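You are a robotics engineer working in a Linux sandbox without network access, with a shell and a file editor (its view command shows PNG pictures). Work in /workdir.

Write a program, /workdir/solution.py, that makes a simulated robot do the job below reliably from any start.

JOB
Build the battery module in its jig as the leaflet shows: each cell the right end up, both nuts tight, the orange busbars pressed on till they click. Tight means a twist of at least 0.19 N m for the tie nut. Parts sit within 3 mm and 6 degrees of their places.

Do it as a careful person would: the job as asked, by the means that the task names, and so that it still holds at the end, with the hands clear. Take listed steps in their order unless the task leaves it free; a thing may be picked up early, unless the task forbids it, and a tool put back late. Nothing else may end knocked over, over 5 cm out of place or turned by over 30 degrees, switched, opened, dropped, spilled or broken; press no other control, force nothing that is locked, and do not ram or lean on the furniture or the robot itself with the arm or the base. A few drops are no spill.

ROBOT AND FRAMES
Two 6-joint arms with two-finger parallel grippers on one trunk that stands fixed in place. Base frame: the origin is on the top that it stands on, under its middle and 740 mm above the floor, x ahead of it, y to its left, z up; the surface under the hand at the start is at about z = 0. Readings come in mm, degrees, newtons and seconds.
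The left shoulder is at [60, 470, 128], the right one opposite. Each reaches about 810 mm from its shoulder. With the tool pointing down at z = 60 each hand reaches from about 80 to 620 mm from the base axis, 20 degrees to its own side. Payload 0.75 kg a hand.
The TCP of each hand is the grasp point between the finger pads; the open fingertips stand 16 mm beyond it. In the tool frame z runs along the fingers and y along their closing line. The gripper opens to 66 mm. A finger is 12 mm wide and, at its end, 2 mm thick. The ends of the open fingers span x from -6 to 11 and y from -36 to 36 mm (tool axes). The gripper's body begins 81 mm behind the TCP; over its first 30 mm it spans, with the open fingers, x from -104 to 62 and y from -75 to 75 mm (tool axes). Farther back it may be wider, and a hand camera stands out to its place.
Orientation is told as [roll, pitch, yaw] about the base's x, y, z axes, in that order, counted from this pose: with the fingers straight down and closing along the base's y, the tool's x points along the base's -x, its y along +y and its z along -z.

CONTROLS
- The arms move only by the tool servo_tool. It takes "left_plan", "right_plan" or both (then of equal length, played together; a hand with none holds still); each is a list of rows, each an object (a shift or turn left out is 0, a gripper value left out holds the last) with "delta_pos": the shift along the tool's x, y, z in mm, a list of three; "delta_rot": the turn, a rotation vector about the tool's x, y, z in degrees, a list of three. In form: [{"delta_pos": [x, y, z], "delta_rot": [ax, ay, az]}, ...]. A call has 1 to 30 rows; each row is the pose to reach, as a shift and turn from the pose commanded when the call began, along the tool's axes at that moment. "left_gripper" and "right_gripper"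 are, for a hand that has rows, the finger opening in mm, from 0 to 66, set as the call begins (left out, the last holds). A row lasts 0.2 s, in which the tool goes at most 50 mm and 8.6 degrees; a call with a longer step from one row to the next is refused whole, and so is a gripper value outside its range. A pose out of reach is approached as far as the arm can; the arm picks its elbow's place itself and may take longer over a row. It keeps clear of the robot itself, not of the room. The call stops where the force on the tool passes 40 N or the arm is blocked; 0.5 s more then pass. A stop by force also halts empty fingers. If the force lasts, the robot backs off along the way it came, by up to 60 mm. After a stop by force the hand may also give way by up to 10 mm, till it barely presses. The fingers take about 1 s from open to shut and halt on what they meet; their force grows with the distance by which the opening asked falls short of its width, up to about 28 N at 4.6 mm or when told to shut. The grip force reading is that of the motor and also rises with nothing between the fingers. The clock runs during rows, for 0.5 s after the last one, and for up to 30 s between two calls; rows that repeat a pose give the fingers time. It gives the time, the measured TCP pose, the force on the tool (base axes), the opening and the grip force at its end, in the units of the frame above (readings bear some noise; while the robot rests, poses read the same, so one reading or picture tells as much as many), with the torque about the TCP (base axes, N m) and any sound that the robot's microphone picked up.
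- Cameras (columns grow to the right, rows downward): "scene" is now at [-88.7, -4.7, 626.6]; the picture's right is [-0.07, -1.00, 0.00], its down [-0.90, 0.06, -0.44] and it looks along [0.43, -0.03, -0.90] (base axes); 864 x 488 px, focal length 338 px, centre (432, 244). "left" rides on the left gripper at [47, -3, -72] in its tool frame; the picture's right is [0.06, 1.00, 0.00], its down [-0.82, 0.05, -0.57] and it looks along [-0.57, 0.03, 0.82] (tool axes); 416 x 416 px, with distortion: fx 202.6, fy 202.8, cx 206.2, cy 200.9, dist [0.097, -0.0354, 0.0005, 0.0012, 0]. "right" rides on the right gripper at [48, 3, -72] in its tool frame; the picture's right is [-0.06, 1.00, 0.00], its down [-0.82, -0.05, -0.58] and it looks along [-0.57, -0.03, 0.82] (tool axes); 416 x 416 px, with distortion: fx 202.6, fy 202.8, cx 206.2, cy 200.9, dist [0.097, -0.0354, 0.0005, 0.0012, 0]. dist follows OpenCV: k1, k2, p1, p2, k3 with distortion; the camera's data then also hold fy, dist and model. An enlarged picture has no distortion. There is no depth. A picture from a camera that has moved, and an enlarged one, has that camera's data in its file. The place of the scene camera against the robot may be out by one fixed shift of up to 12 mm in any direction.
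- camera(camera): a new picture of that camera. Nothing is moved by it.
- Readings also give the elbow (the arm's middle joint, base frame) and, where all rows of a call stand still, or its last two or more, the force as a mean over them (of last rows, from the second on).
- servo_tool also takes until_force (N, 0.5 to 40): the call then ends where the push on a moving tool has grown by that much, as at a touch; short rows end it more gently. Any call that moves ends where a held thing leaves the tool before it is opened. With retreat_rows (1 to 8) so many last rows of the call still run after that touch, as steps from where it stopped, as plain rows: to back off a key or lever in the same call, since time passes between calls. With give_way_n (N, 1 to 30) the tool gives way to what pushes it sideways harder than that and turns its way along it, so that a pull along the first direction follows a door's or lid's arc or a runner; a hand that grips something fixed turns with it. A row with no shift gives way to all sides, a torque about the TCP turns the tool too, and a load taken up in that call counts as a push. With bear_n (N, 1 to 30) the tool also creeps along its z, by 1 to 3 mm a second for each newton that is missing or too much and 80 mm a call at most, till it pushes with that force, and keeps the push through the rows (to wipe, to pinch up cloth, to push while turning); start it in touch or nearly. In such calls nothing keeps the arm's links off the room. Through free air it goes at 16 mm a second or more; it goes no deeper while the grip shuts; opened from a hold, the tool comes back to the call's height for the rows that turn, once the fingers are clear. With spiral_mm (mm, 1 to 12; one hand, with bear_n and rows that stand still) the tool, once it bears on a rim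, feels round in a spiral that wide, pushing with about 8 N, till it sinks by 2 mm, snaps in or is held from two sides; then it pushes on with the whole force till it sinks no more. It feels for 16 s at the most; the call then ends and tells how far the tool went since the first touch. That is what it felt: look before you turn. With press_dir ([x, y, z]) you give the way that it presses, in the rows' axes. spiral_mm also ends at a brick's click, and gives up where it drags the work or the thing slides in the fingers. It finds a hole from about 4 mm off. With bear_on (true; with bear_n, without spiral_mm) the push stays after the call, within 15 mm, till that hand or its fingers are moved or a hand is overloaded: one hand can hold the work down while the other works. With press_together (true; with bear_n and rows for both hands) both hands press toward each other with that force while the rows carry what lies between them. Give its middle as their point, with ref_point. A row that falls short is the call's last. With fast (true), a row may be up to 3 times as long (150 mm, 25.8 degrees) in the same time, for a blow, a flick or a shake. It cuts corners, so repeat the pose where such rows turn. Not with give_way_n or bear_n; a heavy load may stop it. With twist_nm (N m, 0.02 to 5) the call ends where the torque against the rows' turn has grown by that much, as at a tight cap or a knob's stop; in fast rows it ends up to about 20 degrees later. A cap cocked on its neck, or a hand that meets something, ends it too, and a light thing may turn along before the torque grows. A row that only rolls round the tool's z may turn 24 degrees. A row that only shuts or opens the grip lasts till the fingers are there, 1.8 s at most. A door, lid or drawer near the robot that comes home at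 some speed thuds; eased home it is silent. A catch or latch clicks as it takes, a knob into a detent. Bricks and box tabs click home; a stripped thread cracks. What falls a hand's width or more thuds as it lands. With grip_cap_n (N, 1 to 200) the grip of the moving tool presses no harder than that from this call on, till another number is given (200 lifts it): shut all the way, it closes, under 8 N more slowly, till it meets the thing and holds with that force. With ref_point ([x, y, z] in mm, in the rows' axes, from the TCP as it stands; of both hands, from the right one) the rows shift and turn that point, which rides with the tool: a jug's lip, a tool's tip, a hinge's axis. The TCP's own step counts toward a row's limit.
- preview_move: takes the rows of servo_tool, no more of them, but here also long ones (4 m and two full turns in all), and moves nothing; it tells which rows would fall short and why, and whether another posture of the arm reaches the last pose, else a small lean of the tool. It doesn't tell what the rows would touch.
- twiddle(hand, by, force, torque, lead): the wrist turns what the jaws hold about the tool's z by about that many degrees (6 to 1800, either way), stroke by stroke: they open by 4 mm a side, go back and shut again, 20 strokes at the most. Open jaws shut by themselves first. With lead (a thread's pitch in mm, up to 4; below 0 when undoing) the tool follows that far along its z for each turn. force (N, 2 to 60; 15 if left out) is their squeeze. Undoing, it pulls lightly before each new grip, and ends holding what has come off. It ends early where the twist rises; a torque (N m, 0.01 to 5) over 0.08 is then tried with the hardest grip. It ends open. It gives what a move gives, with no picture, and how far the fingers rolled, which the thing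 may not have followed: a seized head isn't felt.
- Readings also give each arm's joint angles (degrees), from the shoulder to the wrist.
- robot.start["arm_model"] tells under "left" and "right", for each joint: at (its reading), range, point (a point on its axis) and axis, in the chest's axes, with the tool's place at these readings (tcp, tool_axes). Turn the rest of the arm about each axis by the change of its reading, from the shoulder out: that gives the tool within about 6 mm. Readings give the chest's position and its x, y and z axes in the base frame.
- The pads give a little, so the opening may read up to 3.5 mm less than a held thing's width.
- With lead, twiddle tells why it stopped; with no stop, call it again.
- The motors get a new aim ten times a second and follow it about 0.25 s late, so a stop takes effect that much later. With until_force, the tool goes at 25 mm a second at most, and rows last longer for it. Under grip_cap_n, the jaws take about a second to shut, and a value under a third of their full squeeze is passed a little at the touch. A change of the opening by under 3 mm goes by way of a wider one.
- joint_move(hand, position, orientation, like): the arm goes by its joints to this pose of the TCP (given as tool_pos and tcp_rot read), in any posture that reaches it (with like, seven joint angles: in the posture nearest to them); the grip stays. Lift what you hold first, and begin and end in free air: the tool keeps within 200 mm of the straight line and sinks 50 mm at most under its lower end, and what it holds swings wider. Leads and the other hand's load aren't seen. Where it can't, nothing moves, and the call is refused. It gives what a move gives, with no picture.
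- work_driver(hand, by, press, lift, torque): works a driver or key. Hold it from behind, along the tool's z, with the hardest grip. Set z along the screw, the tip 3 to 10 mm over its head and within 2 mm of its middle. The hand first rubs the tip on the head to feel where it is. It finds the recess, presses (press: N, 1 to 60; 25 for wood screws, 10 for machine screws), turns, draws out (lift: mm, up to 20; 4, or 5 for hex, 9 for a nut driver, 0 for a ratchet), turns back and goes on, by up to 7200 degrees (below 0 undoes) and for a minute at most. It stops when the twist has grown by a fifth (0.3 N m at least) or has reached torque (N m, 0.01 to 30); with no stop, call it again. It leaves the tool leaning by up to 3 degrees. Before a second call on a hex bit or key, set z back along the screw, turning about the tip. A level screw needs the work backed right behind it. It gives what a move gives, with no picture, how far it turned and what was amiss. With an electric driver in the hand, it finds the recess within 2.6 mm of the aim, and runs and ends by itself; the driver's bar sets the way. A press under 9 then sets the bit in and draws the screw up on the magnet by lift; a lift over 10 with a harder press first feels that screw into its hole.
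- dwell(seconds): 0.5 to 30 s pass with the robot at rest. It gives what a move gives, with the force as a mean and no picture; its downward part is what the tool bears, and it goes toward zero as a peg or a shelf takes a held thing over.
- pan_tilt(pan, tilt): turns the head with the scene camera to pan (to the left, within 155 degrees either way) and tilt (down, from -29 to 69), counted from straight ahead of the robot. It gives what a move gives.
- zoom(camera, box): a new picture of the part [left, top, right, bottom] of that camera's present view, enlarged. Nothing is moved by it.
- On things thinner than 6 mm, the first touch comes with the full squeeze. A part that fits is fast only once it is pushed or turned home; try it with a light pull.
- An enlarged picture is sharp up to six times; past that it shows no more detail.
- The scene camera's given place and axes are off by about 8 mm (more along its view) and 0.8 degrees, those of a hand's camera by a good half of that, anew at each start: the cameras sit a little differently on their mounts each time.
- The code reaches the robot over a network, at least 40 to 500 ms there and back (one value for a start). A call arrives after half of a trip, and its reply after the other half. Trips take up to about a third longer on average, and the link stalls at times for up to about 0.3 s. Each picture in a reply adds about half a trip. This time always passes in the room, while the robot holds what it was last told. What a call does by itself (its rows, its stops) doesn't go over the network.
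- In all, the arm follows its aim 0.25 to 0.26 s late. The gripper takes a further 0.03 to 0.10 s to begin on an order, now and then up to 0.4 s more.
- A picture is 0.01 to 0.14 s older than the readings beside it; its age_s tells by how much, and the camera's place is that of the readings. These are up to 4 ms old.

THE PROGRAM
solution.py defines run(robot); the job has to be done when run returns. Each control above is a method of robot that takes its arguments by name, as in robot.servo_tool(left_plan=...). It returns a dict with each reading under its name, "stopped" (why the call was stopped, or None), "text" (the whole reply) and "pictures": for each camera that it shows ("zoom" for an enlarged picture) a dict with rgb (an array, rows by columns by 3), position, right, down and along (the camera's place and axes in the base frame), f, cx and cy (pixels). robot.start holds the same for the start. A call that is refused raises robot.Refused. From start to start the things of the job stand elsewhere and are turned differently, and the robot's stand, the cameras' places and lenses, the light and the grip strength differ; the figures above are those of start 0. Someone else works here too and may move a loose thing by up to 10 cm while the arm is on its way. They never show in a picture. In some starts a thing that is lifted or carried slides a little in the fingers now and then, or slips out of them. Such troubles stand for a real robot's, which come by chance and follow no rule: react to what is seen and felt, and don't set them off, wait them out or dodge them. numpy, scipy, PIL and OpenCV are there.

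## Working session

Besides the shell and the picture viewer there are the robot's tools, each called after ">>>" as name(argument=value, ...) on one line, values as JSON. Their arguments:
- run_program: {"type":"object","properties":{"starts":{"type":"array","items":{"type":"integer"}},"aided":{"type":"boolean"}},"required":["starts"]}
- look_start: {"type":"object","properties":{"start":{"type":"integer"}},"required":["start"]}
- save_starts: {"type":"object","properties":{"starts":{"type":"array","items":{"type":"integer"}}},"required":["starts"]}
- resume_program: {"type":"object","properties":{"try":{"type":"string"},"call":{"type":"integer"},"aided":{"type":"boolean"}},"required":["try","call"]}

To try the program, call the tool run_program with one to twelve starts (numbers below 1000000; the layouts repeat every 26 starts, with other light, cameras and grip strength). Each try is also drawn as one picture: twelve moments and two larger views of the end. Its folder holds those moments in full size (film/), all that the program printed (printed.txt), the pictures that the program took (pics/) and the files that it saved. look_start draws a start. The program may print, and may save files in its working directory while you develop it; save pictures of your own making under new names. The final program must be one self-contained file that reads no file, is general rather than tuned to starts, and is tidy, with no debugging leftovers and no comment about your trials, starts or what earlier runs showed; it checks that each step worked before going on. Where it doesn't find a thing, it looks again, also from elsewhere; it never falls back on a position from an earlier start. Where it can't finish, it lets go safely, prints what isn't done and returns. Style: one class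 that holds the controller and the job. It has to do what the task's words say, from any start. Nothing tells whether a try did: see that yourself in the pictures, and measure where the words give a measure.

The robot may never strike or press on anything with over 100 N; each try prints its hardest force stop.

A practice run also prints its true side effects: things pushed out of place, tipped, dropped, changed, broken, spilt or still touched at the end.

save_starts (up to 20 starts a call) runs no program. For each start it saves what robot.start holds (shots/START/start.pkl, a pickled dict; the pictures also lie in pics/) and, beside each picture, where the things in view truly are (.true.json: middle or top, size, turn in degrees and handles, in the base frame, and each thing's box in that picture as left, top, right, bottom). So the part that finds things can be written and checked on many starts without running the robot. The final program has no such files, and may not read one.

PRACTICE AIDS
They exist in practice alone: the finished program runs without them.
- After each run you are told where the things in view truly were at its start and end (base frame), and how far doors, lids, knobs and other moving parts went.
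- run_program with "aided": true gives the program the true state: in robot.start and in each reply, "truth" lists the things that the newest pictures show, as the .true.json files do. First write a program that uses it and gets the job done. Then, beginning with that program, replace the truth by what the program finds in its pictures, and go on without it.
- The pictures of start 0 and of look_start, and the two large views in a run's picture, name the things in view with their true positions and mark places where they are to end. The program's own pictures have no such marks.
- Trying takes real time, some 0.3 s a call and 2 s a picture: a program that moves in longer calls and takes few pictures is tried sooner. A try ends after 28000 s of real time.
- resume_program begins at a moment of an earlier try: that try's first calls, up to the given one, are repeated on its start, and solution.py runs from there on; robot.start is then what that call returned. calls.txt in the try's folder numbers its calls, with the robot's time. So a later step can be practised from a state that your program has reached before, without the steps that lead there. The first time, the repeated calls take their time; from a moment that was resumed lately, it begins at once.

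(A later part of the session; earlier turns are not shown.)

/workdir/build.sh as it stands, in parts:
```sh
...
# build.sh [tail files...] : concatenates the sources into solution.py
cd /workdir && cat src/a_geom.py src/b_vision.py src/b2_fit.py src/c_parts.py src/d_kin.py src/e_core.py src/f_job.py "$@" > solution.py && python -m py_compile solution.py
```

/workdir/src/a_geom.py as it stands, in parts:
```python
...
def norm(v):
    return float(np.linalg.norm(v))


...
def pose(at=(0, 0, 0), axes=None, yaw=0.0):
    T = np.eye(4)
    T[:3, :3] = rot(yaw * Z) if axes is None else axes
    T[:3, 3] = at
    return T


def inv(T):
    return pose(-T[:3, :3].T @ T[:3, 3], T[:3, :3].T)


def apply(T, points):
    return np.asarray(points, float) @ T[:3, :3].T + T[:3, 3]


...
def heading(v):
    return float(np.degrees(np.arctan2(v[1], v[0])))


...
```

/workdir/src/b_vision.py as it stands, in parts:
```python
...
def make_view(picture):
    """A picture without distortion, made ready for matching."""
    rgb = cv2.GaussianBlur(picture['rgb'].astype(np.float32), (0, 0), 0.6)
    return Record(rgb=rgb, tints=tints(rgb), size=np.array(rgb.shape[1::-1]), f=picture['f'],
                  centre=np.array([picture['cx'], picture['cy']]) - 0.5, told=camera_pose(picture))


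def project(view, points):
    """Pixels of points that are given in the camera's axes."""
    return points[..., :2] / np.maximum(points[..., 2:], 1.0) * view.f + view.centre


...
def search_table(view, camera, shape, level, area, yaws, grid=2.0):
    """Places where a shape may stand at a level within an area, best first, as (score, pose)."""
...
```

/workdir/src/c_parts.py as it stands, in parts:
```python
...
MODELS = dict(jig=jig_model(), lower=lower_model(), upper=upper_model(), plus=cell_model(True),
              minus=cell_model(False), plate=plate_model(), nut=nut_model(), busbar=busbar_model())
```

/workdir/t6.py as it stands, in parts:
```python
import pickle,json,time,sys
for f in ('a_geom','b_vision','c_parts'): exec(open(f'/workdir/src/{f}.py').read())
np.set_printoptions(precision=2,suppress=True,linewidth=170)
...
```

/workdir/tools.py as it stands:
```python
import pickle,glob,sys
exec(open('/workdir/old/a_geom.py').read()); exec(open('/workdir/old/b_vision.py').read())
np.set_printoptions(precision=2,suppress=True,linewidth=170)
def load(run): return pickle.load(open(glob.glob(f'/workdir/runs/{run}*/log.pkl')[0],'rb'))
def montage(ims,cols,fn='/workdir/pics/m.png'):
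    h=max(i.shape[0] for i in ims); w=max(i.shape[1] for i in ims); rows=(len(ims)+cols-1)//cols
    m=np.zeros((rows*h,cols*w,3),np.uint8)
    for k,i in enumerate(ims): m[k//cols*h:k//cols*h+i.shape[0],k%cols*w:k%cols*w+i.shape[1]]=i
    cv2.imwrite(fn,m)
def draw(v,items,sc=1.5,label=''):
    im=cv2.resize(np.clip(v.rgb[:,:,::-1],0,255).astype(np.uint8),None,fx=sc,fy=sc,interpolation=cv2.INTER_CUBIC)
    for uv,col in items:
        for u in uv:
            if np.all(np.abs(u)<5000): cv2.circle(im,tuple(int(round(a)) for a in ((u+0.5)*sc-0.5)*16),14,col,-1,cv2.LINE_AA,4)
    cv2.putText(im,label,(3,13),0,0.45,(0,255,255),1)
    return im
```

>>> run_program(starts=[27,28,29,30,31,32,33,34,35,36,37,38])

```text
start 27: the program ran to its end; ended at 29 s after 21 calls; force stops 0; side effects: none; picture: runs/010_start27/film.png
truly, at the start (base frame, mm): lower cell holder middle [86.0, -235.0, 47.0], turned -106.0 degrees; cooling plate middle [115.0, 138.0, 21.0], turned -82.0 degrees; upper cell holder middle [308.0, -268.0, 7.0], turned 109.0 degrees; module cell middle [397.0, 362.0, 39.0], turned -77.0 degrees; module cell middle [342.0, 395.0, 39.0], turned -30.0 degrees; module cell middle [362.0, 309.0, 39.0], turned 17.0 degrees; module cell middle [432.0, 415.0, 39.0], turned 64.0 degrees; module cell middle [461.0, 287.0, 39.0], turned 111.0 degrees; module cell middle [372.0, 266.0, 39.0], turned 158.0 degrees; module cell middle [416.0, 276.0, 39.0], turned -155.0 degrees; module cell middle [352.0, 352.0, 39.0], turned -108.0 degrees; module cell middle [406.0, 319.0, 39.0], turned -61.0 degrees; module cell middle [441.0, 372.0, 39.0], turned -14.0 degrees; module cell middle [387.0, 405.0, 39.0], turned 33.0 degrees; module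 cell middle [451.0, 329.0, 39.0], turned 80.0 degrees; insulated busbar middle [408.0, 143.0, 17.0], turned -91.0 degrees
truly, at the end (base frame, mm): lower cell holder middle [86.0, -235.0, 47.0], turned -106.0 degrees; cooling plate middle [115.0, 138.0, 21.0], turned -82.0 degrees; upper cell holder middle [308.0, -268.0, 7.0], turned 109.0 degrees; module cell middle [397.0, 362.0, 39.0], turned -77.0 degrees; module cell middle [342.0, 395.0, 39.0], turned -30.0 degrees; module cell middle [362.0, 309.0, 39.0], turned 17.0 degrees; module cell middle [432.0, 415.0, 39.0], turned 64.0 degrees; module cell middle [461.0, 287.0, 39.0], turned 111.0 degrees; module cell middle [372.0, 266.0, 39.0], turned 158.0 degrees; module cell middle [416.0, 276.0, 39.0], turned -155.0 degrees; module cell middle [352.0, 352.0, 39.0], turned -108.0 degrees; module cell middle [406.0, 319.0, 39.0], turned -61.0 degrees; module cell middle [441.0, 372.0, 39.0], turned -14.0 degrees; module cell middle [387.0, 405.0, 39.0], turned 33.0 degrees; module cell middle [451.0, 329.0, 39.0], turned 80.0 degrees; insulated busbar middle [408.0, 143.0, 17.0], turned -91.0 degrees
calls 21 t=24.1 real=17 cpu=1

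start 28: the program ran to its end; ended at 26 s after 21 calls; force stops 0; side effects: none; picture: runs/010_start28/film.png
truly, at the start (base frame, mm): lower cell holder middle [61.0, -183.0, 47.0], turned 109.0 degrees; cooling plate middle [346.0, 263.0, 21.0], turned 74.0 degrees; upper cell holder middle [319.0, -435.0, 7.0], turned 4.0 degrees; module cell middle [103.0, 253.0, 39.0], turned -80.0 degrees; module cell middle [50.0, 288.0, 39.0], turned -33.0 degrees; module cell middle [65.0, 201.0, 39.0], turned 14.0 degrees; module cell middle [140.0, 304.0, 39.0], turned 61.0 degrees; module cell middle [163.0, 174.0, 39.0], turned 108.0 degrees; module cell middle [73.0, 158.0, 39.0], turned 155.0 degrees; module cell middle [118.0, 166.0, 39.0], turned -158.0 degrees; module cell middle [57.0, 245.0, 39.0], turned -111.0 degrees; module cell middle [110.0, 210.0, 39.0], turned -64.0 degrees; module cell middle [148.0, 261.0, 39.0], turned -17.0 degrees; module cell middle [95.0, 296.0, 39.0], turned 30.0 degrees; module cell middle [156.0, 218.0, 39.0], turned 77.0 degrees; insulated busbar middle [400.0, 44.0, 17.0], turned -92.0 degrees
truly, at the end (base frame, mm): lower cell holder middle [61.0, -183.0, 47.0], turned 109.0 degrees; cooling plate middle [346.0, 263.0, 21.0], turned 74.0 degrees; upper cell holder middle [319.0, -435.0, 7.0], turned 4.0 degrees; module cell middle [103.0, 253.0, 39.0], turned -80.0 degrees; module cell middle [50.0, 288.0, 39.0], turned -33.0 degrees; module cell middle [65.0, 201.0, 39.0], turned 14.0 degrees; module cell middle [140.0, 304.0, 39.0], turned 61.0 degrees; module cell middle [163.0, 174.0, 39.0], turned 108.0 degrees; module cell middle [73.0, 158.0, 39.0], turned 155.0 degrees; module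 cell middle [118.0, 166.0, 39.0], turned -158.0 degrees; module cell middle [57.0, 245.0, 39.0], turned -111.0 degrees; module cell middle [110.0, 210.0, 39.0], turned -64.0 degrees; module cell middle [148.0, 261.0, 39.0], turned -17.0 degrees; module cell middle [95.0, 296.0, 39.0], turned 30.0 degrees; module cell middle [156.0, 218.0, 39.0], turned 77.0 degrees; insulated busbar middle [400.0, 44.0, 17.0], turned -92.0 degrees
calls 21 t=22.6 real=21 cpu=1

start 29: the program ran to its end; ended at 20 s after 21 calls; force stops 0; side effects: none; picture: runs/010_start29/film.png
truly, at the start (base frame, mm): lower cell holder middle [171.0, -234.0, 47.0], turned 95.0 degrees; cooling plate middle [308.0, 568.0, 21.0], turned 146.0 degrees; upper cell holder middle [311.0, -359.0, 7.0], turned -89.0 degrees; module cell middle [342.0, 345.0, 39.0], turned -61.0 degrees; module cell middle [280.0, 361.0, 39.0], turned -14.0 degrees; module cell middle [323.0, 284.0, 39.0], turned 33.0 degrees; module cell middle [360.0, 406.0, 39.0], turned 80.0 degrees; module cell middle [425.0, 291.0, 39.0], turned 127.0 degrees; module cell middle [344.0, 246.0, 39.0], turned 174.0 degrees; module cell middle [384.0, 268.0, 39.0], turned -139.0 degrees; module cell middle [301.0, 323.0, 39.0], turned -92.0 degrees; module cell middle [363.0, 307.0, 39.0], turned -45.0 degrees; module cell middle [382.0, 368.0, 39.0], turned 2.0 degrees; module cell middle [320.0, 384.0, 39.0], turned 49.0 degrees; module cell middle [403.0, 329.0, 39.0], turned 96.0 degrees; insulated busbar middle [399.0, 112.0, 17.0], turned -83.0 degrees
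truly, at the end (base frame, mm): lower cell holder middle [171.0, -234.0, 47.0], turned 95.0 degrees; cooling plate middle [308.0, 568.0, 21.0], turned 146.0 degrees; upper cell holder middle [311.0, -359.0, 7.0], turned -89.0 degrees; module cell middle [342.0, 345.0, 39.0], turned -61.0 degrees; module cell middle [280.0, 361.0, 39.0], turned -14.0 degrees; module cell middle [323.0, 284.0, 39.0], turned 33.0 degrees; module cell middle [360.0, 406.0, 39.0], turned 80.0 degrees; module cell middle [425.0, 291.0, 39.0], turned 127.0 degrees; module cell middle [344.0, 246.0, 39.0], turned 174.0 degrees; module cell middle [384.0, 268.0, 39.0], turned -139.0 degrees; module cell middle [301.0, 323.0, 39.0], turned -92.0 degrees; module cell middle [363.0, 307.0, 39.0], turned -45.0 degrees; module cell middle [382.0, 368.0, 39.0], turned 2.0 degrees; module cell middle [320.0, 384.0, 39.0], turned 49.0 degrees; module cell middle [403.0, 329.0, 39.0], turned 96.0 degrees; insulated busbar middle [399.0, 112.0, 17.0], turned -83.0 degrees
calls 21 t=19.1 real=19 cpu=1

start 30: the program ran to its end; ended at 21 s after 21 calls; force stops 0; side effects: none; picture: runs/010_start30/film.png
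truly, at the start (base frame, mm): lower cell holder middle [129.0, -291.0, 47.0], turned -174.0 degrees; cooling plate middle [492.0, 367.0, 21.0], turned -162.0 degrees; upper cell holder middle [314.0, -363.0, 7.0], turned -92.0 degrees; module cell middle [179.0, 228.0, 39.0], turned -119.0 degrees; module cell middle [160.0, 289.0, 39.0], turned -72.0 degrees; module cell middle [118.0, 212.0, 39.0], turned -25.0 degrees; module cell middle [241.0, 244.0, 39.0], turned 22.0 degrees; module cell middle [177.0, 129.0, 39.0], turned 69.0 degrees; module cell middle [96.0, 174.0, 39.0], turned 116.0 degrees; module cell middle [137.0, 151.0, 39.0], turned 163.0 degrees; module cell middle [139.0, 250.0, 39.0], turned -150.0 degrees; module cell middle [158.0, 190.0, 39.0], turned -103.0 degrees; module cell middle [219.0, 206.0, 39.0], turned -56.0 degrees; module cell middle [201.0, 267.0, 39.0], turned -9.0 degrees; module cell middle [198.0, 167.0, 39.0], turned 38.0 degrees; insulated busbar middle [374.0, 144.0, 17.0], turned -77.0 degrees
truly, at the end (base frame, mm): lower cell holder middle [129.0, -291.0, 47.0], turned -174.0 degrees; cooling plate middle [492.0, 367.0, 21.0], turned -162.0 degrees; upper cell holder middle [314.0, -363.0, 7.0], turned -92.0 degrees; module cell middle [179.0, 228.0, 39.0], turned -119.0 degrees; module cell middle [160.0, 289.0, 39.0], turned -72.0 degrees; module cell middle [118.0, 212.0, 39.0], turned -25.0 degrees; module cell middle [241.0, 244.0, 39.0], turned 22.0 degrees; module cell middle [177.0, 129.0, 39.0], turned 69.0 degrees; module cell middle [96.0, 174.0, 39.0], turned 116.0 degrees; module cell middle [137.0, 151.0, 39.0], turned 163.0 degrees; module cell middle [139.0, 250.0, 39.0], turned -150.0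 degrees; module cell middle [158.0, 190.0, 39.0], turned -103.0 degrees; module cell middle [219.0, 206.0, 39.0], turned -56.0 degrees; module cell middle [201.0, 267.0, 39.0], turned -9.0 degrees; module cell middle [198.0, 167.0, 39.0], turned 38.0 degrees; insulated busbar middle [374.0, 144.0, 17.0], turned -77.0 degrees
calls 21 t=19.2 real=19 cpu=2

start 31: the program ran to its end; ended at 22 s after 21 calls; force stops 0; side effects: none; picture: runs/010_start31/film.png
truly, at the start (base frame, mm): lower cell holder middle [131.0, -293.0, 47.0], turned 142.0 degrees; cooling plate middle [524.0, 340.0, 21.0], turned 129.0 degrees; upper cell holder middle [326.0, -263.0, 7.0], turned -80.0 degrees; module cell middle [270.0, 346.0, 39.0], turned -92.0 degrees; module cell middle [225.0, 391.0, 39.0], turned -45.0 degrees; module cell middle [222.0, 303.0, 39.0], turned 2.0 degrees; module cell middle [317.0, 388.0, 39.0], turned 49.0 degrees; module cell middle [313.0, 256.0, 39.0], turned 96.0 degrees; module cell middle [221.0, 259.0, 39.0], turned 143.0 degrees; module cell middle [267.0, 258.0, 39.0], turned -170.0 degrees; module cell middle [224.0, 347.0, 39.0], turned -123.0 degrees; module cell middle [268.0, 302.0, 39.0], turned -76.0 degrees; module cell middle [316.0, 344.0, 39.0], turned -29.0 degrees; module cell middle [271.0, 390.0, 39.0], turned 18.0 degrees; module cell middle [314.0, 300.0, 39.0], turned 65.0 degrees; insulated busbar middle [389.0, 131.0, 17.0], turned -84.0 degrees
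truly, at the end (base frame, mm): lower cell holder middle [131.0, -293.0, 47.0], turned 142.0 degrees; cooling plate middle [524.0, 340.0, 21.0], turned 129.0 degrees; upper cell holder middle [326.0, -263.0, 7.0], turned -80.0 degrees; module cell middle [270.0, 346.0, 39.0], turned -92.0 degrees; module cell middle [225.0, 391.0, 39.0], turned -45.0 degrees; module cell middle [222.0, 303.0, 39.0], turned 2.0 degrees; module cell middle [317.0, 388.0, 39.0], turned 49.0 degrees; module cell middle [313.0, 256.0, 39.0], turned 96.0 degrees; module cell middle [221.0, 259.0, 39.0], turned 143.0 degrees; module cell middle [267.0, 258.0, 39.0], turned -170.0 degrees; module cell middle [224.0, 347.0, 39.0], turned -123.0 degrees; module cell middle [268.0, 302.0, 39.0], turned -76.0 degrees; module cell middle [316.0, 344.0, 39.0], turned -29.0 degrees; module cell middle [271.0, 390.0, 39.0], turned 18.0 degrees; module cell middle [314.0, 300.0, 39.0], turned 65.0 degrees; insulated busbar middle [389.0, 131.0, 17.0], turned -84.0 degrees
calls 21 t=19.2 real=19 cpu=1

start 32: the program ran to its end; ended at 25 s after 21 calls; force stops 0; side effects: none; picture: runs/010_start32/film.png
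truly, at the start (base frame, mm): lower cell holder middle [89.0, -309.0, 47.0], turned 150.0 degrees; cooling plate middle [146.0, 197.0, 21.0], turned 67.0 degrees; upper cell holder middle [352.0, -341.0, 7.0], turned -97.0 degrees; module cell middle [331.0, 261.0, 39.0], turned -75.0 degrees; module cell middle [275.0, 292.0, 39.0], turned -28.0 degrees; module cell middle [297.0, 207.0, 39.0], turned 19.0 degrees; module cell middle [364.0, 315.0, 39.0], turned 66.0 degrees; module cell middle [397.0, 188.0, 39.0], turned 113.0 degrees; module cell middle [308.0, 164.0, 39.0], turned 160.0 degrees; module cell middle [353.0, 176.0, 39.0], turned -153.0 degrees; module cell middle [286.0, 250.0, 39.0], turned -106.0 degrees; module cell middle [342.0, 219.0, 39.0], turned -59.0 degrees; module cell middle [375.0, 273.0, 39.0], turned -12.0 degrees; module cell middle [319.0, 304.0, 39.0], turned 35.0 degrees; module cell middle [386.0, 230.0, 39.0], turned 82.0 degrees; insulated busbar middle [410.0, 40.0, 17.0], turned -96.0 degrees
truly, at the end (base frame, mm): lower cell holder middle [89.0, -309.0, 47.0], turned 150.0 degrees; cooling plate middle [146.0, 197.0, 21.0], turned 67.0 degrees; upper cell holder middle [352.0, -341.0, 7.0], turned -97.0 degrees; module cell middle [331.0, 261.0, 39.0], turned -75.0 degrees; module cell middle [275.0, 292.0, 39.0], turned -28.0 degrees; module cell middle [297.0, 207.0, 39.0], turned 19.0 degrees; module cell middle [364.0, 315.0, 39.0], turned 66.0 degrees; module cell middle [397.0, 188.0, 39.0], turned 113.0 degrees; module cell middle [308.0, 164.0, 39.0], turned 160.0 degrees; module cell middle [353.0, 176.0, 39.0], turned -153.0 degrees; module cell middle [286.0, 250.0, 39.0], turned -106.0 degrees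; module cell middle [342.0, 219.0, 39.0], turned -59.0 degrees; module cell middle [375.0, 273.0, 39.0], turned -12.0 degrees; module cell middle [319.0, 304.0, 39.0], turned 35.0 degrees; module cell middle [386.0, 230.0, 39.0], turned 82.0 degrees; insulated busbar middle [410.0, 40.0, 17.0], turned -96.0 degrees
calls 21 t=21.8 real=21 cpu=1

start 33: the program ran to its end; ended at 26 s after 21 calls; force stops 0; side effects: none; picture: runs/010_start33/film.png
truly, at the start (base frame, mm): lower cell holder middle [225.0, -368.0, 47.0], turned 114.0 degrees; cooling plate middle [50.0, 236.0, 21.0], turned 92.0 degrees; upper cell holder middle [358.0, -311.0, 7.0], turned -94.0 degrees; module cell middle [331.0, 318.0, 39.0], turned -119.0 degrees; module cell middle [312.0, 379.0, 39.0], turned -72.0 degrees; module cell middle [270.0, 302.0, 39.0], turned -25.0 degrees; module cell middle [393.0, 334.0, 39.0], turned 22.0 degrees; module cell middle [329.0, 219.0, 39.0], turned 69.0 degrees; module cell middle [248.0, 263.0, 39.0], turned 116.0 degrees; module cell middle [288.0, 241.0, 39.0], turned 163.0 degrees; module cell middle [291.0, 340.0, 39.0], turned -150.0 degrees; module cell middle [310.0, 280.0, 39.0], turned -103.0 degrees; module cell middle [371.0, 296.0, 39.0], turned -56.0 degrees; module cell middle [353.0, 356.0, 39.0], turned -9.0 degrees; module cell middle [350.0, 257.0, 39.0], turned 38.0 degrees; insulated busbar middle [435.0, 111.0, 17.0], turned -87.0 degrees
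truly, at the end (base frame, mm): lower cell holder middle [225.0, -368.0, 47.0], turned 114.0 degrees; cooling plate middle [50.0, 236.0, 21.0], turned 92.0 degrees; upper cell holder middle [358.0, -311.0, 7.0], turned -94.0 degrees; module cell middle [331.0, 318.0, 39.0], turned -119.0 degrees; module cell middle [312.0, 379.0, 39.0], turned -72.0 degrees; module cell middle [270.0, 302.0, 39.0], turned -25.0 degrees; module cell middle [393.0, 334.0, 39.0], turned 22.0 degrees; module cell middle [329.0, 219.0, 39.0], turned 69.0 degrees; module cell middle [248.0, 263.0, 39.0], turned 116.0 degrees; module cell middle [288.0, 241.0, 39.0], turned 163.0 degrees; module cell middle [291.0, 340.0, 39.0], turned -150.0 degrees; module cell middle [310.0, 280.0, 39.0], turned -103.0 degrees; module cell middle [371.0, 296.0, 39.0], turned -56.0 degrees; module cell middle [353.0, 356.0, 39.0], turned -9.0 degrees; module cell middle [350.0, 257.0, 39.0], turned 38.0 degrees; insulated busbar middle [435.0, 111.0, 17.0], turned -87.0 degrees
calls 21 t=22.3 real=16 cpu=1

start 34: the program ran to its end; ended at 22 s after 21 calls; force stops 0; side effects: none; picture: runs/010_start34/film.png
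truly, at the start (base frame, mm): lower cell holder middle [138.0, -308.0, 47.0], turned -155.0 degrees; cooling plate middle [392.0, 297.0, 21.0], turned -114.0 degrees; upper cell holder middle [315.0, -328.0, 7.0], turned -90.0 degrees; module cell middle [243.0, 319.0, 39.0], turned -93.0 degrees; module cell middle [199.0, 366.0, 39.0], turned -46.0 degrees; module cell middle [194.0, 278.0, 39.0], turned 1.0 degrees; module cell middle [291.0, 361.0, 39.0], turned 48.0 degrees; module cell middle [284.0, 229.0, 39.0], turned 95.0 degrees; module cell middle [192.0, 234.0, 39.0], turned 142.0 degrees; module cell middle [238.0, 231.0, 39.0], turned -171.0 degrees; module cell middle [197.0, 322.0, 39.0], turned -124.0 degrees; module cell middle [240.0, 275.0, 39.0], turned -77.0 degrees; module cell middle [289.0, 317.0, 39.0], turned -30.0 degrees; module cell middle [245.0, 363.0, 39.0], turned 17.0 degrees; module cell middle [286.0, 273.0, 39.0], turned 64.0 degrees; insulated busbar middle [409.0, 129.0, 17.0], turned -90.0 degrees
truly, at the end (base frame, mm): lower cell holder middle [138.0, -308.0, 47.0], turned -155.0 degrees; cooling plate middle [392.0, 297.0, 21.0], turned -114.0 degrees; upper cell holder middle [315.0, -328.0, 7.0], turned -90.0 degrees; module cell middle [243.0, 319.0, 39.0], turned -93.0 degrees; module cell middle [199.0, 366.0, 39.0], turned -46.0 degrees; module cell middle [194.0, 278.0, 39.0], turned 1.0 degrees; module cell middle [291.0, 361.0, 39.0], turned 48.0 degrees; module cell middle [284.0, 229.0, 39.0], turned 95.0 degrees; module cell middle [192.0, 234.0, 39.0], turned 142.0 degrees; module cell middle [238.0, 231.0, 39.0], turned -171.0 degrees; module cell middle [197.0, 322.0, 39.0], turned -124.0 degrees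; module cell middle [240.0, 275.0, 39.0], turned -77.0 degrees; module cell middle [289.0, 317.0, 39.0], turned -30.0 degrees; module cell middle [245.0, 363.0, 39.0], turned 17.0 degrees; module cell middle [286.0, 273.0, 39.0], turned 64.0 degrees; insulated busbar middle [409.0, 129.0, 17.0], turned -90.0 degrees
calls 21 t=19.1 real=20 cpu=1

start 35: the program ran to its end; ended at 22 s after 21 calls; force stops 0; side effects: none; picture: runs/010_start35/film.png
truly, at the start (base frame, mm): lower cell holder middle [36.0, -247.0, 47.0], turned -124.0 degrees; cooling plate middle [278.0, 429.0, 21.0], turned -133.0 degrees; upper cell holder middle [231.0, -347.0, 7.0], turned -75.0 degrees; module cell middle [126.0, 212.0, 39.0], turned -64.0 degrees; module cell middle [65.0, 231.0, 39.0], turned -17.0 degrees; module cell middle [104.0, 152.0, 39.0], turned 30.0 degrees; module cell middle [148.0, 272.0, 39.0], turned 77.0 degrees; module cell middle [206.0, 153.0, 39.0], turned 124.0 degrees; module cell middle [124.0, 112.0, 39.0], turned 171.0 degrees; module cell middle [165.0, 133.0, 39.0], turned -142.0 degrees; module cell middle [85.0, 191.0, 39.0], turned -95.0 degrees; module cell middle [146.0, 172.0, 39.0], turned -48.0 degrees; module cell middle [167.0, 232.0, 39.0], turned -1.0 degrees; module cell middle [106.0, 251.0, 39.0], turned 46.0 degrees; module cell middle [187.0, 193.0, 39.0], turned 93.0 degrees; insulated busbar middle [336.0, 70.0, 17.0], turned -78.0 degrees
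truly, at the end (base frame, mm): lower cell holder middle [36.0, -247.0, 47.0], turned -124.0 degrees; cooling plate middle [278.0, 429.0, 21.0], turned -133.0 degrees; upper cell holder middle [231.0, -347.0, 7.0], turned -75.0 degrees; module cell middle [126.0, 212.0, 39.0], turned -64.0 degrees; module cell middle [65.0, 231.0, 39.0], turned -17.0 degrees; module cell middle [104.0, 152.0, 39.0], turned 30.0 degrees; module cell middle [148.0, 272.0, 39.0], turned 77.0 degrees; module cell middle [206.0, 153.0, 39.0], turned 124.0 degrees; module cell middle [124.0, 112.0, 39.0], turned 171.0 degrees; module cell middle [165.0, 133.0, 39.0], turned -142.0 degrees; module cell middle [85.0, 191.0, 39.0], turned -95.0 degrees; module cell middle [146.0, 172.0, 39.0], turned -48.0 degrees; module cell middle [167.0, 232.0, 39.0], turned -1.0 degrees; module cell middle [106.0, 251.0, 39.0], turned 46.0 degrees; module cell middle [187.0, 193.0, 39.0], turned 93.0 degrees; insulated busbar middle [336.0, 70.0, 17.0], turned -78.0 degrees
calls 21 t=20.2 real=16 cpu=1

start 36: the program ran to its end; ended at 25 s after 21 calls; force stops 0; side effects: none; picture: runs/010_start36/film.png
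truly, at the start (base frame, mm): lower cell holder middle [196.0, -313.0, 47.0], turned 87.0 degrees; cooling plate middle [342.0, 449.0, 21.0], turned 21.0 degrees; upper cell holder middle [301.0, -304.0, 7.0], turned -91.0 degrees; module cell middle [368.0, 288.0, 39.0], turned -71.0 degrees; module cell middle [311.0, 315.0, 39.0], turned -24.0 degrees; module cell middle [339.0, 232.0, 39.0], turned 23.0 degrees; module cell middle [398.0, 345.0, 39.0], turned 70.0 degrees; module cell middle [440.0, 220.0, 39.0], turned 117.0 degrees; module cell middle [353.0, 190.0, 39.0], turned 164.0 degrees; module cell middle [397.0, 205.0, 39.0], turned -149.0 degrees; module cell middle [325.0, 273.0, 39.0], turned -102.0 degrees; module cell middle [382.0, 246.0, 39.0], turned -55.0 degrees; module cell middle [412.0, 303.0, 39.0], turned -8.0 degrees; module cell middle [354.0, 330.0, 39.0], turned 39.0 degrees; module cell middle [426.0, 261.0, 39.0], turned 86.0 degrees; insulated busbar middle [399.0, 90.0, 17.0], turned -90.0 degrees
truly, at the end (base frame, mm): lower cell holder middle [196.0, -313.0, 47.0], turned 87.0 degrees; cooling plate middle [342.0, 449.0, 21.0], turned 21.0 degrees; upper cell holder middle [301.0, -304.0, 7.0], turned -91.0 degrees; module cell middle [368.0, 288.0, 39.0], turned -71.0 degrees; module cell middle [311.0, 315.0, 39.0], turned -24.0 degrees; module cell middle [339.0, 232.0, 39.0], turned 23.0 degrees; module cell middle [398.0, 345.0, 39.0], turned 70.0 degrees; module cell middle [440.0, 220.0, 39.0], turned 117.0 degrees; module cell middle [353.0, 190.0, 39.0], turned 164.0 degrees; module cell middle [397.0, 205.0, 39.0], turned -149.0 degrees; module cell middle [325.0, 273.0, 39.0], turned -102.0 degrees;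 module cell middle [382.0, 246.0, 39.0], turned -55.0 degrees; module cell middle [412.0, 303.0, 39.0], turned -8.0 degrees; module cell middle [354.0, 330.0, 39.0], turned 39.0 degrees; module cell middle [426.0, 261.0, 39.0], turned 86.0 degrees; insulated busbar middle [399.0, 90.0, 17.0], turned -90.0 degrees
calls 21 t=21.8 real=20 cpu=1

start 37: the program ran to its end; ended at 21 s after 21 calls; force stops 0; side effects: none; picture: runs/010_start37/film.png
truly, at the start (base frame, mm): lower cell holder middle [69.0, -268.0, 47.0], turned 11.0 degrees; cooling plate middle [342.0, 331.0, 21.0], turned 107.0 degrees; upper cell holder middle [285.0, -365.0, 7.0], turned -76.0 degrees; module cell middle [119.0, 250.0, 39.0], turned -121.0 degrees; module cell middle [102.0, 311.0, 39.0], turned -74.0 degrees; module cell middle [57.0, 235.0, 39.0], turned -27.0 degrees; module cell middle [181.0, 264.0, 39.0], turned 20.0 degrees; module cell middle [114.0, 151.0, 39.0], turned 67.0 degrees; module cell middle [35.0, 197.0, 39.0], turned 114.0 degrees; module cell middle [74.0, 174.0, 39.0], turned 161.0 degrees; module cell middle [80.0, 273.0, 39.0], turned -152.0 degrees; module cell middle [97.0, 212.0, 39.0], turned -105.0 degrees; module cell middle [159.0, 226.0, 39.0], turned -58.0 degrees; module cell middle [142.0, 288.0, 39.0], turned -11.0 degrees; module cell middle [136.0, 188.0, 39.0], turned 36.0 degrees; insulated busbar middle [350.0, 101.0, 17.0], turned -81.0 degrees
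truly, at the end (base frame, mm): lower cell holder middle [69.0, -268.0, 47.0], turned 11.0 degrees; cooling plate middle [342.0, 331.0, 21.0], turned 107.0 degrees; upper cell holder middle [285.0, -365.0, 7.0], turned -76.0 degrees; module cell middle [119.0, 250.0, 39.0], turned -121.0 degrees; module cell middle [102.0, 311.0, 39.0], turned -74.0 degrees; module cell middle [57.0, 235.0, 39.0], turned -27.0 degrees; module cell middle [181.0, 264.0, 39.0], turned 20.0 degrees; module cell middle [114.0, 151.0, 39.0], turned 67.0 degrees; module cell middle [35.0, 197.0, 39.0], turned 114.0 degrees; module cell middle [74.0, 174.0, 39.0], turned 161.0 degrees; module cell middle [80.0, 273.0, 39.0], turned -152.0 degrees; module cell middle [97.0, 212.0, 39.0], turned -105.0 degrees; module cell middle [159.0, 226.0, 39.0], turned -58.0 degrees; module cell middle [142.0, 288.0, 39.0], turned -11.0 degrees; module cell middle [136.0, 188.0, 39.0], turned 36.0 degrees; insulated busbar middle [350.0, 101.0, 17.0], turned -81.0 degrees
calls 21 t=19.7 real=15 cpu=1

start 38: the program ran to its end; ended at 30 s after 21 calls; force stops 0; side effects: none; picture: runs/010_start38/film.png
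truly, at the start (base frame, mm): lower cell holder middle [132.0, -282.0, 47.0], turned -56.0 degrees; cooling plate middle [433.0, 279.0, 21.0], turned -30.0 degrees; upper cell holder middle [337.0, -381.0, 7.0], turned -95.0 degrees; module cell middle [204.0, 248.0, 39.0], turned -81.0 degrees; module cell middle [152.0, 284.0, 39.0], turned -34.0 degrees; module cell middle [165.0, 197.0, 39.0], turned 13.0 degrees; module cell middle [243.0, 298.0, 39.0], turned 60.0 degrees; module cell middle [263.0, 168.0, 39.0], turned 107.0 degrees; module cell middle [172.0, 154.0, 39.0], turned 154.0 degrees; module cell middle [217.0, 161.0, 39.0], turned -159.0 degrees; module cell middle [158.0, 241.0, 39.0], turned -112.0 degrees; module cell middle [210.0, 204.0, 39.0], turned -65.0 degrees; module cell middle [249.0, 255.0, 39.0], turned -18.0 degrees; module cell middle [197.0, 291.0, 39.0], turned 29.0 degrees; module cell middle [256.0, 211.0, 39.0], turned 76.0 degrees; insulated busbar middle [431.0, 32.0, 17.0], turned -100.0 degrees
truly, at the end (base frame, mm): lower cell holder middle [132.0, -282.0, 47.0], turned -56.0 degrees; cooling plate middle [433.0, 279.0, 21.0], turned -30.0 degrees; upper cell holder middle [337.0, -381.0, 7.0], turned -95.0 degrees; module cell middle [204.0, 248.0, 39.0], turned -81.0 degrees; module cell middle [152.0, 284.0, 39.0], turned -34.0 degrees; module cell middle [165.0, 197.0, 39.0], turned 13.0 degrees; module cell middle [243.0, 298.0, 39.0], turned 60.0 degrees; module cell middle [263.0, 168.0, 39.0], turned 107.0 degrees; module cell middle [172.0, 154.0, 39.0], turned 154.0 degrees; module cell middle [217.0, 161.0, 39.0], turned -159.0 degrees; module cell middle [158.0, 241.0, 39.0], turned -112.0 degrees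; module cell middle [210.0, 204.0, 39.0], turned -65.0 degrees; module cell middle [249.0, 255.0, 39.0], turned -18.0 degrees; module cell middle [197.0, 291.0, 39.0], turned 29.0 degrees; module cell middle [256.0, 211.0, 39.0], turned 76.0 degrees; insulated busbar middle [431.0, 32.0, 17.0], turned -100.0 degrees
calls 21 t=24.6 real=23 cpu=1
```

```bash
cd /workdir; ls runs; grep -h "sees" runs/010*/log.txt | awk '{print $5,$7,$8}' | sort | uniq -c | sort -k4 | tail -8
```

```text
002_start1
003_start1
004_start1
005_start1
006_start1
007_start1
008_start1
008_start2
009_start0
010_start27
010_start28
010_start29
010_start30
010_start31
010_start32
010_start33
010_start34
010_start35
010_start36
010_start37
010_start38
      3 ok share=1.00 surp=2.3
      1 ok share=1.00 surp=2.6
      1 ok share=0.99 surp=2.7
      1 ok share=1.00 surp=2.8
      2 ok share=1.00 surp=2.9
      1 ok share=1.00 surp=3.0
      1 ok share=1.00 surp=3.6
      1 ok share=1.00 surp=4.1
```

```bash
cd /workdir && cat > lib.py <<'E'
import pickle,json,time,sys,glob
for f in ('a_geom','b_vision','b2_fit','c_parts','d_kin'): exec(open(f'/workdir/src/{f}.py').read())
np.set_printoptions(precision=2,suppress=True,linewidth=170)
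def rundir(run): return sorted(glob.glob(f'/workdir/runs/{run}*'))[0]
def dev(run): return pickle.load(open(rundir(run)+'/dev.pkl','rb'))
def toview(c):
    rgb=cv2.imdecode(c['im'],1)[:,:,::-1]; T=c['told']
    return make_view(dict(rgb=rgb,f=c['f'],cx=c['centre'][0]+.5,cy=c['centre'][1]+.5,position=T[:3,3],right=T[:3,0],down=T[:3,1],along=T[:3,2]))
def montage(ims,cols,fn='/workdir/pics/m.png'):
    h=max(i.shape[0] for i in ims); w=max(i.shape[1] for i in ims); rows=(len(ims)+cols-1)//cols
    m=np.zeros((rows*h,cols*w,3),np.uint8)
    for k,i in enumerate(ims): m[k//cols*h:k//cols*h+i.shape[0],k%cols*w:k%cols*w+i.shape[1]]=i
    cv2.imwrite(fn,m)
def draw(v,items,sc=1.5,label=''):
    im=cv2.resize(np.clip(v.rgb[:,:,::-1],0,255).astype(np.uint8),None,fx=sc,fy=sc,interpolation=cv2.INTER_CUBIC)
    for uv,col in items:
        for u in uv:
            if np.all(np.abs(u)<5000): cv2.circle(im,tuple(int(round(a)) for a in ((u+0.5)*sc-0.5)*16),14,col,-1,cv2.LINE_AA,4)
    cv2.putText(im,label,(3,13),0,0.45,(0,255,255),1)
    return im
E
cat > t7.py <<'E'
from lib import *
tiles=[(x,y) for x in ((-60,260),(260,580)) for y in ((-640,-215),(-215,215),(215,640))]
for k in range(27,39):
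    V=[toview(c) for c in dev(f'010_start{k}')['views'][-6:]]
    tr=json.load(open(f'shots/{k-26}/pics/000_scene.true.json'))['things']
    out=f'{k}: '; t=time.time()
    for name,level,yaws,n,tn,grid in (('jig',0,range(-130,-49,2),1,None,2),('lower',0,range(0,360,3),1,'lower',2),('upper',0,range(0,180,3),1,'upper',2),('plate',0,range(0,180,3),1,'cool',2),('busbar',5,range(0,180,6),3,None,2),('nut',0,[0],2,None,1),('plus',4,[0],6,'mod',1),('minus',4,[0],6,'mod',1)):
        r=sorted([c for v,a in zip(V,tiles) for c in search_table(v,v.told,MODELS[name],level,a,yaws,grid)],key=lambda c:-c[0])
        q=[]
        for c in r:
            if all(norm(c[1][:2,3]-d[1][:2,3])>(20 if grid==1 else 45) for d in q): q.append(c)
        r=q
        out+=f' {name} {r[n-1][0]:.2f}/{r[n][0]:.2f}'
        if tn:
            c=np.array([a['centre'][:2] for a in tr if a['name'].startswith(tn)])
            if len(c): out+=' e%.0f'%max(np.linalg.norm(c-T[:2,3],axis=1).min() for _,T in r[:n])
        if name=='jig': out+=f' {r[0][1][:2,3]} {heading(r[0][1][:,0]):.0f}'
    print(out,round(time.time()-t))
E
python t7.py
```

```text
27:  jig 0.81/0.40 [284.  47.] -90 lower 0.66/0.39 e19 upper 0.91/0.48 e18 plate 0.92/0.76 e19 busbar 0.73/0.38 nut 0.75/0.60 plus 0.76/0.43 e20 minus 0.41/0.40 e39 7
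28:  jig 0.89/0.38 [216. -59.] -90 lower 0.66/0.40 e25 upper 0.88/0.48 e23 plate 0.97/0.87 e22 busbar 0.68/0.60 nut 0.76/0.70 plus 0.80/0.46 e23 minus 0.46/0.43 e31 8
29:  jig 0.78/0.37 [274.  67.] -90 lower 0.66/0.40 e7 upper 0.98/0.49 e9 plate 0.75/0.70 e11 busbar 0.67/0.57 nut 0.75/0.57 plus 0.76/0.41 e10 minus 0.37/0.37 e37 7
30:  jig 0.84/0.45 [278. -49.] -90 lower 0.61/0.44 e11 upper 0.94/0.48 e16 plate 0.96/0.80 e11 busbar 0.69/0.41 nut 0.75/0.73 plus 0.79/0.42 e8 minus 0.42/0.41 e21 8
31:  jig 0.92/0.45 [280.  57.] -90 lower 0.67/0.43 e10 upper 0.98/0.48 e9 plate 0.91/0.72 e8 busbar 0.69/0.43 nut 0.73/0.63 plus 0.77/0.42 e10 minus 0.39/0.38 e33 9
32:  jig 0.77/0.35 [290. -39.] -90 lower 0.66/0.43 e18 upper 0.87/0.48 e21 plate 0.90/0.72 e12 busbar 0.66/0.39 nut 0.75/0.59 plus 0.75/0.42 e19 minus 0.35/0.35 e25 6
33:  jig 0.86/0.41 [282.   9.] -90 lower 0.61/0.40 e18 upper 0.94/0.47 e16 plate 0.99/0.71 e5 busbar 0.63/0.36 nut 0.76/0.65 plus 0.78/0.41 e7 minus 0.36/0.35 e34 8
34:  jig 0.70/0.37 [270.  25.] -90 lower 0.56/0.41 e14 upper 0.96/0.49 e17 plate 0.97/0.83 e13 busbar 0.73/0.56 nut 0.80/0.70 plus 0.78/0.48 e14 minus 0.37/0.36 e29 7
35:  jig 0.86/0.44 [226. -45.] -90 lower 0.66/0.40 e12 upper 0.96/0.49 e11 plate 0.93/0.81 e0 busbar 0.65/0.59 nut 0.75/0.71 plus 0.80/0.45 e5 minus 0.43/0.42 e796 9
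36:  jig 0.85/0.42 [276.  11.] -90 lower 0.63/0.41 e9 upper 0.95/0.49 e8 plate 0.95/0.77 e2 busbar 0.74/0.59 nut 0.74/0.64 plus 0.77/0.44 e1 minus 0.44/0.43 e41 10
37:  jig 0.71/0.38 [226. -27.] -90 lower 0.56/0.36 e17 upper 0.70/0.49 e17 plate 0.89/0.75 e11 busbar 0.71/0.61 nut 0.80/0.70 plus 0.81/0.44 e13 minus 0.43/0.41 e15 9
38:  jig 0.82/0.40 [292. -51.] -90 lower 0.71/0.48 e26 upper 0.92/0.47 e30 plate 0.87/0.81 e418 busbar 0.66/0.43 nut 0.75/0.70 plus 0.78/0.43 e18 minus 0.39/0.39 e25 7
```

```bash
cd /workdir && cat > t8.py <<'E'
from lib import *
ims=[]
for k in (29,32,33,36,37,28):
    c=dev(f'010_start{k}')['views'][-7]; v=toview(c)
    ims.append(cv2.resize(cv2.imdecode(c['im'],1)[:200,300:560],None,fx=2,fy=2,interpolation=cv2.INTER_CUBIC))
    # bright sheet contour
    g=v.rgb.min(2); 
montage(ims,3)
E
python t8.py
```

```text
(no output)
```

View /workdir/pics/m.png

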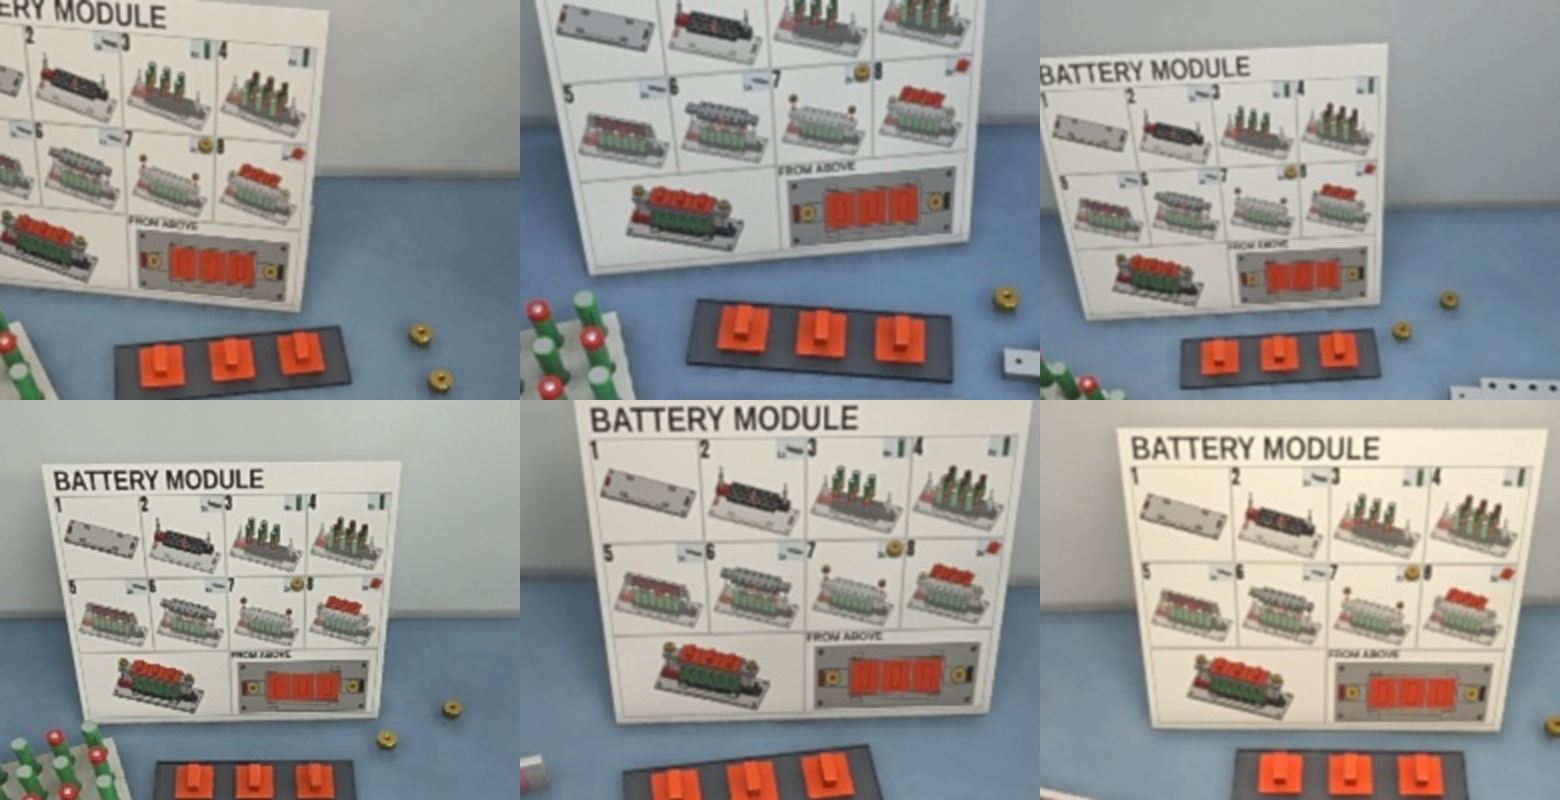

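```bash
cd /workdir && cat > t8.py <<'E'
from lib import *
from scipy.optimize import least_squares
for k,off,pts in ((36,(0,400),[(80,722),(378,717),(42,465),(401,461)]),(28,(1040,400),[(1151,727),(1501,731),(1117,429),(1546,430)])):
    v=toview(dev(f'010_start{k}')['views'][-7]); uv=(np.array(pts)-off+.5)/2-.5+(300,0)
    def res(p):
        x,y,yaw,w,b,h=p
        P=apply(pose((x,y,0),yaw=yaw),[(0,w,0),(0,-w,0),(b,w,h),(b,-w,h)])
        return (project(v,apply(inv(v.told),P))-uv).ravel()
    r=least_squares(res,[480,50,0,170,80,250]); print(r.x,abs(r.fun).max())
E
python t8.py; cat fitdims.py | head -70
```

```text
[522.3   48.08   0.99 213.17 166.98 249.26] 0.5472643663222811
[470.43 -26.9   -0.47 214.54 162.4  256.54] 0.4494589734834449
from tools import *
def jig(d):
    s=Shape(); h=d['h']
    s.top((-d['L'],d['L']),(-d['W'],d['W']),h,LIGHT,step=4)
    for a in (-1,1):
        for b in (-1,1): s.ring((a*126,b*42,h+d['sh']),d['sr'],DARK,n=10)
    s.outline((-129.7,-122),(-14,14),(h,h+d['st']),RED,skip='X',step=2)
    s.outline((122,129.7),(-14,14),(h,h+d['st']),DARK,skip='x',step=2)
    s.box((-136,136),(-52,52),(0,h)); s.box((-130,-120),(-14,14),(h,h+d['st'])); s.box((120,130),(-14,14),(h,h+d['st']))
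    return s
def lower(d):
    s=Shape(); h=d['h']
    s.outline((-80,80),(-d['W'],d['W']),(0,h),DARK)
    s.outline((-120,-80),(-15,15),(0,d['th']),RED,skip='X'); s.outline((80,120),(-15,15),(0,d['th']),DARK,skip='x')
    for i in range(6):
        for b in (-1,1):
            c=((i-2.5)*d['p'],b*d['y'])
            s.ring((*c,d['fl']),d['cr'],WARM,n=12); s.ring((*c,h),d['sr'],DARK)
    for a in (-1,1):
        s.tube((a*106,0),d['pr'],(30,60),WARM); s.ring((a*106,0,d['ph']),d['pr'],LIGHT,n=12); s.ring((a*106,0,d['top']),d['tr'],LIGHT,n=8); s.cylinder((a*106,0),6,(0,66))
    s.box((-120,-80),(-15,15),(0,d['th']));s.box((80,120),(-15,15),(0,d['th']))
    return s
def upper(d):
    s=Shape(); h=d['h']
    s.top((-80,80),(-d['W'],d['W']),h,LIGHT,'yY'); s.top((-120,-80),(-15,15),d['th'],LIGHT,'xyY'); s.top((80,120),(-15,15),d['th'],LIGHT,'XyY')
    for y in ((-30,-16),(16,30)): s.top((-80,80),y,h,LIGHT,'xX')
    for i in range(6):
        for b in (-1,1): s.ring(((i-2.5)*d['p'],b*d['y'],h),d['hr'],DARK,n=12)
    for a in (-1,1): s.ring((a*106,0,d['th']),d['er'],DARK,n=10)
    return s
def bus(d):
    s=Shape()
    s.outline((-d['L'],d['L']),(-d['W'],d['W']),(d['z0'],d['z1']),RED)
    s.outline((-7,7),(-18,18),(d['z1'],d['z2']),RED,skip='z')
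    s.top((-7,7),(-18,18),d['z2'],LIGHT)
    s.box((-24,24),(-27,27),(d['z0'],d['z1'])); s.box((-7,7),(-18,18),(d['z1'],d['z2']))
    return s
def plate(d):
    s=Shape(); s.top((-d['L'],d['L']),(-d['W'],d['W']),42,LIGHT)
    for b in (-1,1):
        s.line((-70,b*6,d['z0']),(70,b*6,d['z0']),Z,b*Y,RED); s.line((-70,b*6,d['z1']),(70,b*6,d['z1']),-Z,b*Y,RED)
        for a in (-1,1): s.line((a*d['pl'],b*6,4),(a*d['pl'],b*6,38),-a*X,b*Y,RED)
    return s
def nut(d):
    s=Shape(); s.ring((0,0,d['h']),d['r'],WARM,outline=True,n=36); s.ring((0,0,d['z0']),d['r'],WARM,up=-1,outline=True,n=36); s.tube((0,0),d['r'],(1,11),WARM); s.ring((0,0,d['h']),d['hr'],DARK)
    return s
def fingers(g):
    s=Shape()
    for b in (-1,1): s.hull([(x,b*(g/2+y),z) for x,y,z in [(-6,0,16),(11,0,16),(-6,3,16),(11,3,16),(-28,0,-50),(28,0,-50),(-28,32,-50),(28,32,-50)]])
    return s
def tool(e):
    h=e['cam']; return pose(e['read'][h+'_tool_pos'],Rotation.from_euler('xyz',e['read'][h+'_tcp_rot'],degrees=True).as_matrix()@DOWN)
def geo(s,v,C):
    eye=inv(C)[:3,3]; P,T,W,tint,sh=s.samples(eye); p=apply(C,P); u=v.project(p)
    t=v.project(p+T@C[:3,:3].T*0.1)-u; n=np.c_[-t[:,1],t[:,0]]/(np.linalg.norm(t,axis=1,keepdims=True)+1e-12)
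    w=v.project(p+W@C[:3,:3].T*0.1)-u; n*=np.sign((n*w).sum(1))[:,None]
    sh=sh&(p[:,2]>10)&(u>3).all(1)&(u<v.size-4).all(1)&~s.hides(eye,P,-0.4)
    return P,p,u,n,tint,sh
def vis(s,v,C,e):
    P,p,u,n,tint,sh=geo(s,v,C)
    if e['cam']!='scene':
        F=inv(tool(e))@v.told; sh&=~fingers(e['read'][e['cam']+'_grip_width']).hides(F[:3,3],apply(F,p),4.0)
    return P,p,u,n,tint,sh
def jac(v,p,n,o):
    a=np.c_[n*v.f/p[:,2:],-(n*p[:,:2]).sum(1)*v.f/p[:,2]**2]
    return np.c_[a,np.cross(p-o,a)*np.pi/180]
def coarse(s,v,C,e,R=40):
    P,p,u,n,tint,sh=vis(s,v,C,e); u,n,tint=u[sh],n[sh],tint[sh]
    tt=cv2.GaussianBlur(tints(v.rgb)[...,[0,2,3,4]],(0,0),1.5); tt=np.dstack([tt[...,0],-tt[...,0],tt[...,1:]])
    best=(-1,)
```

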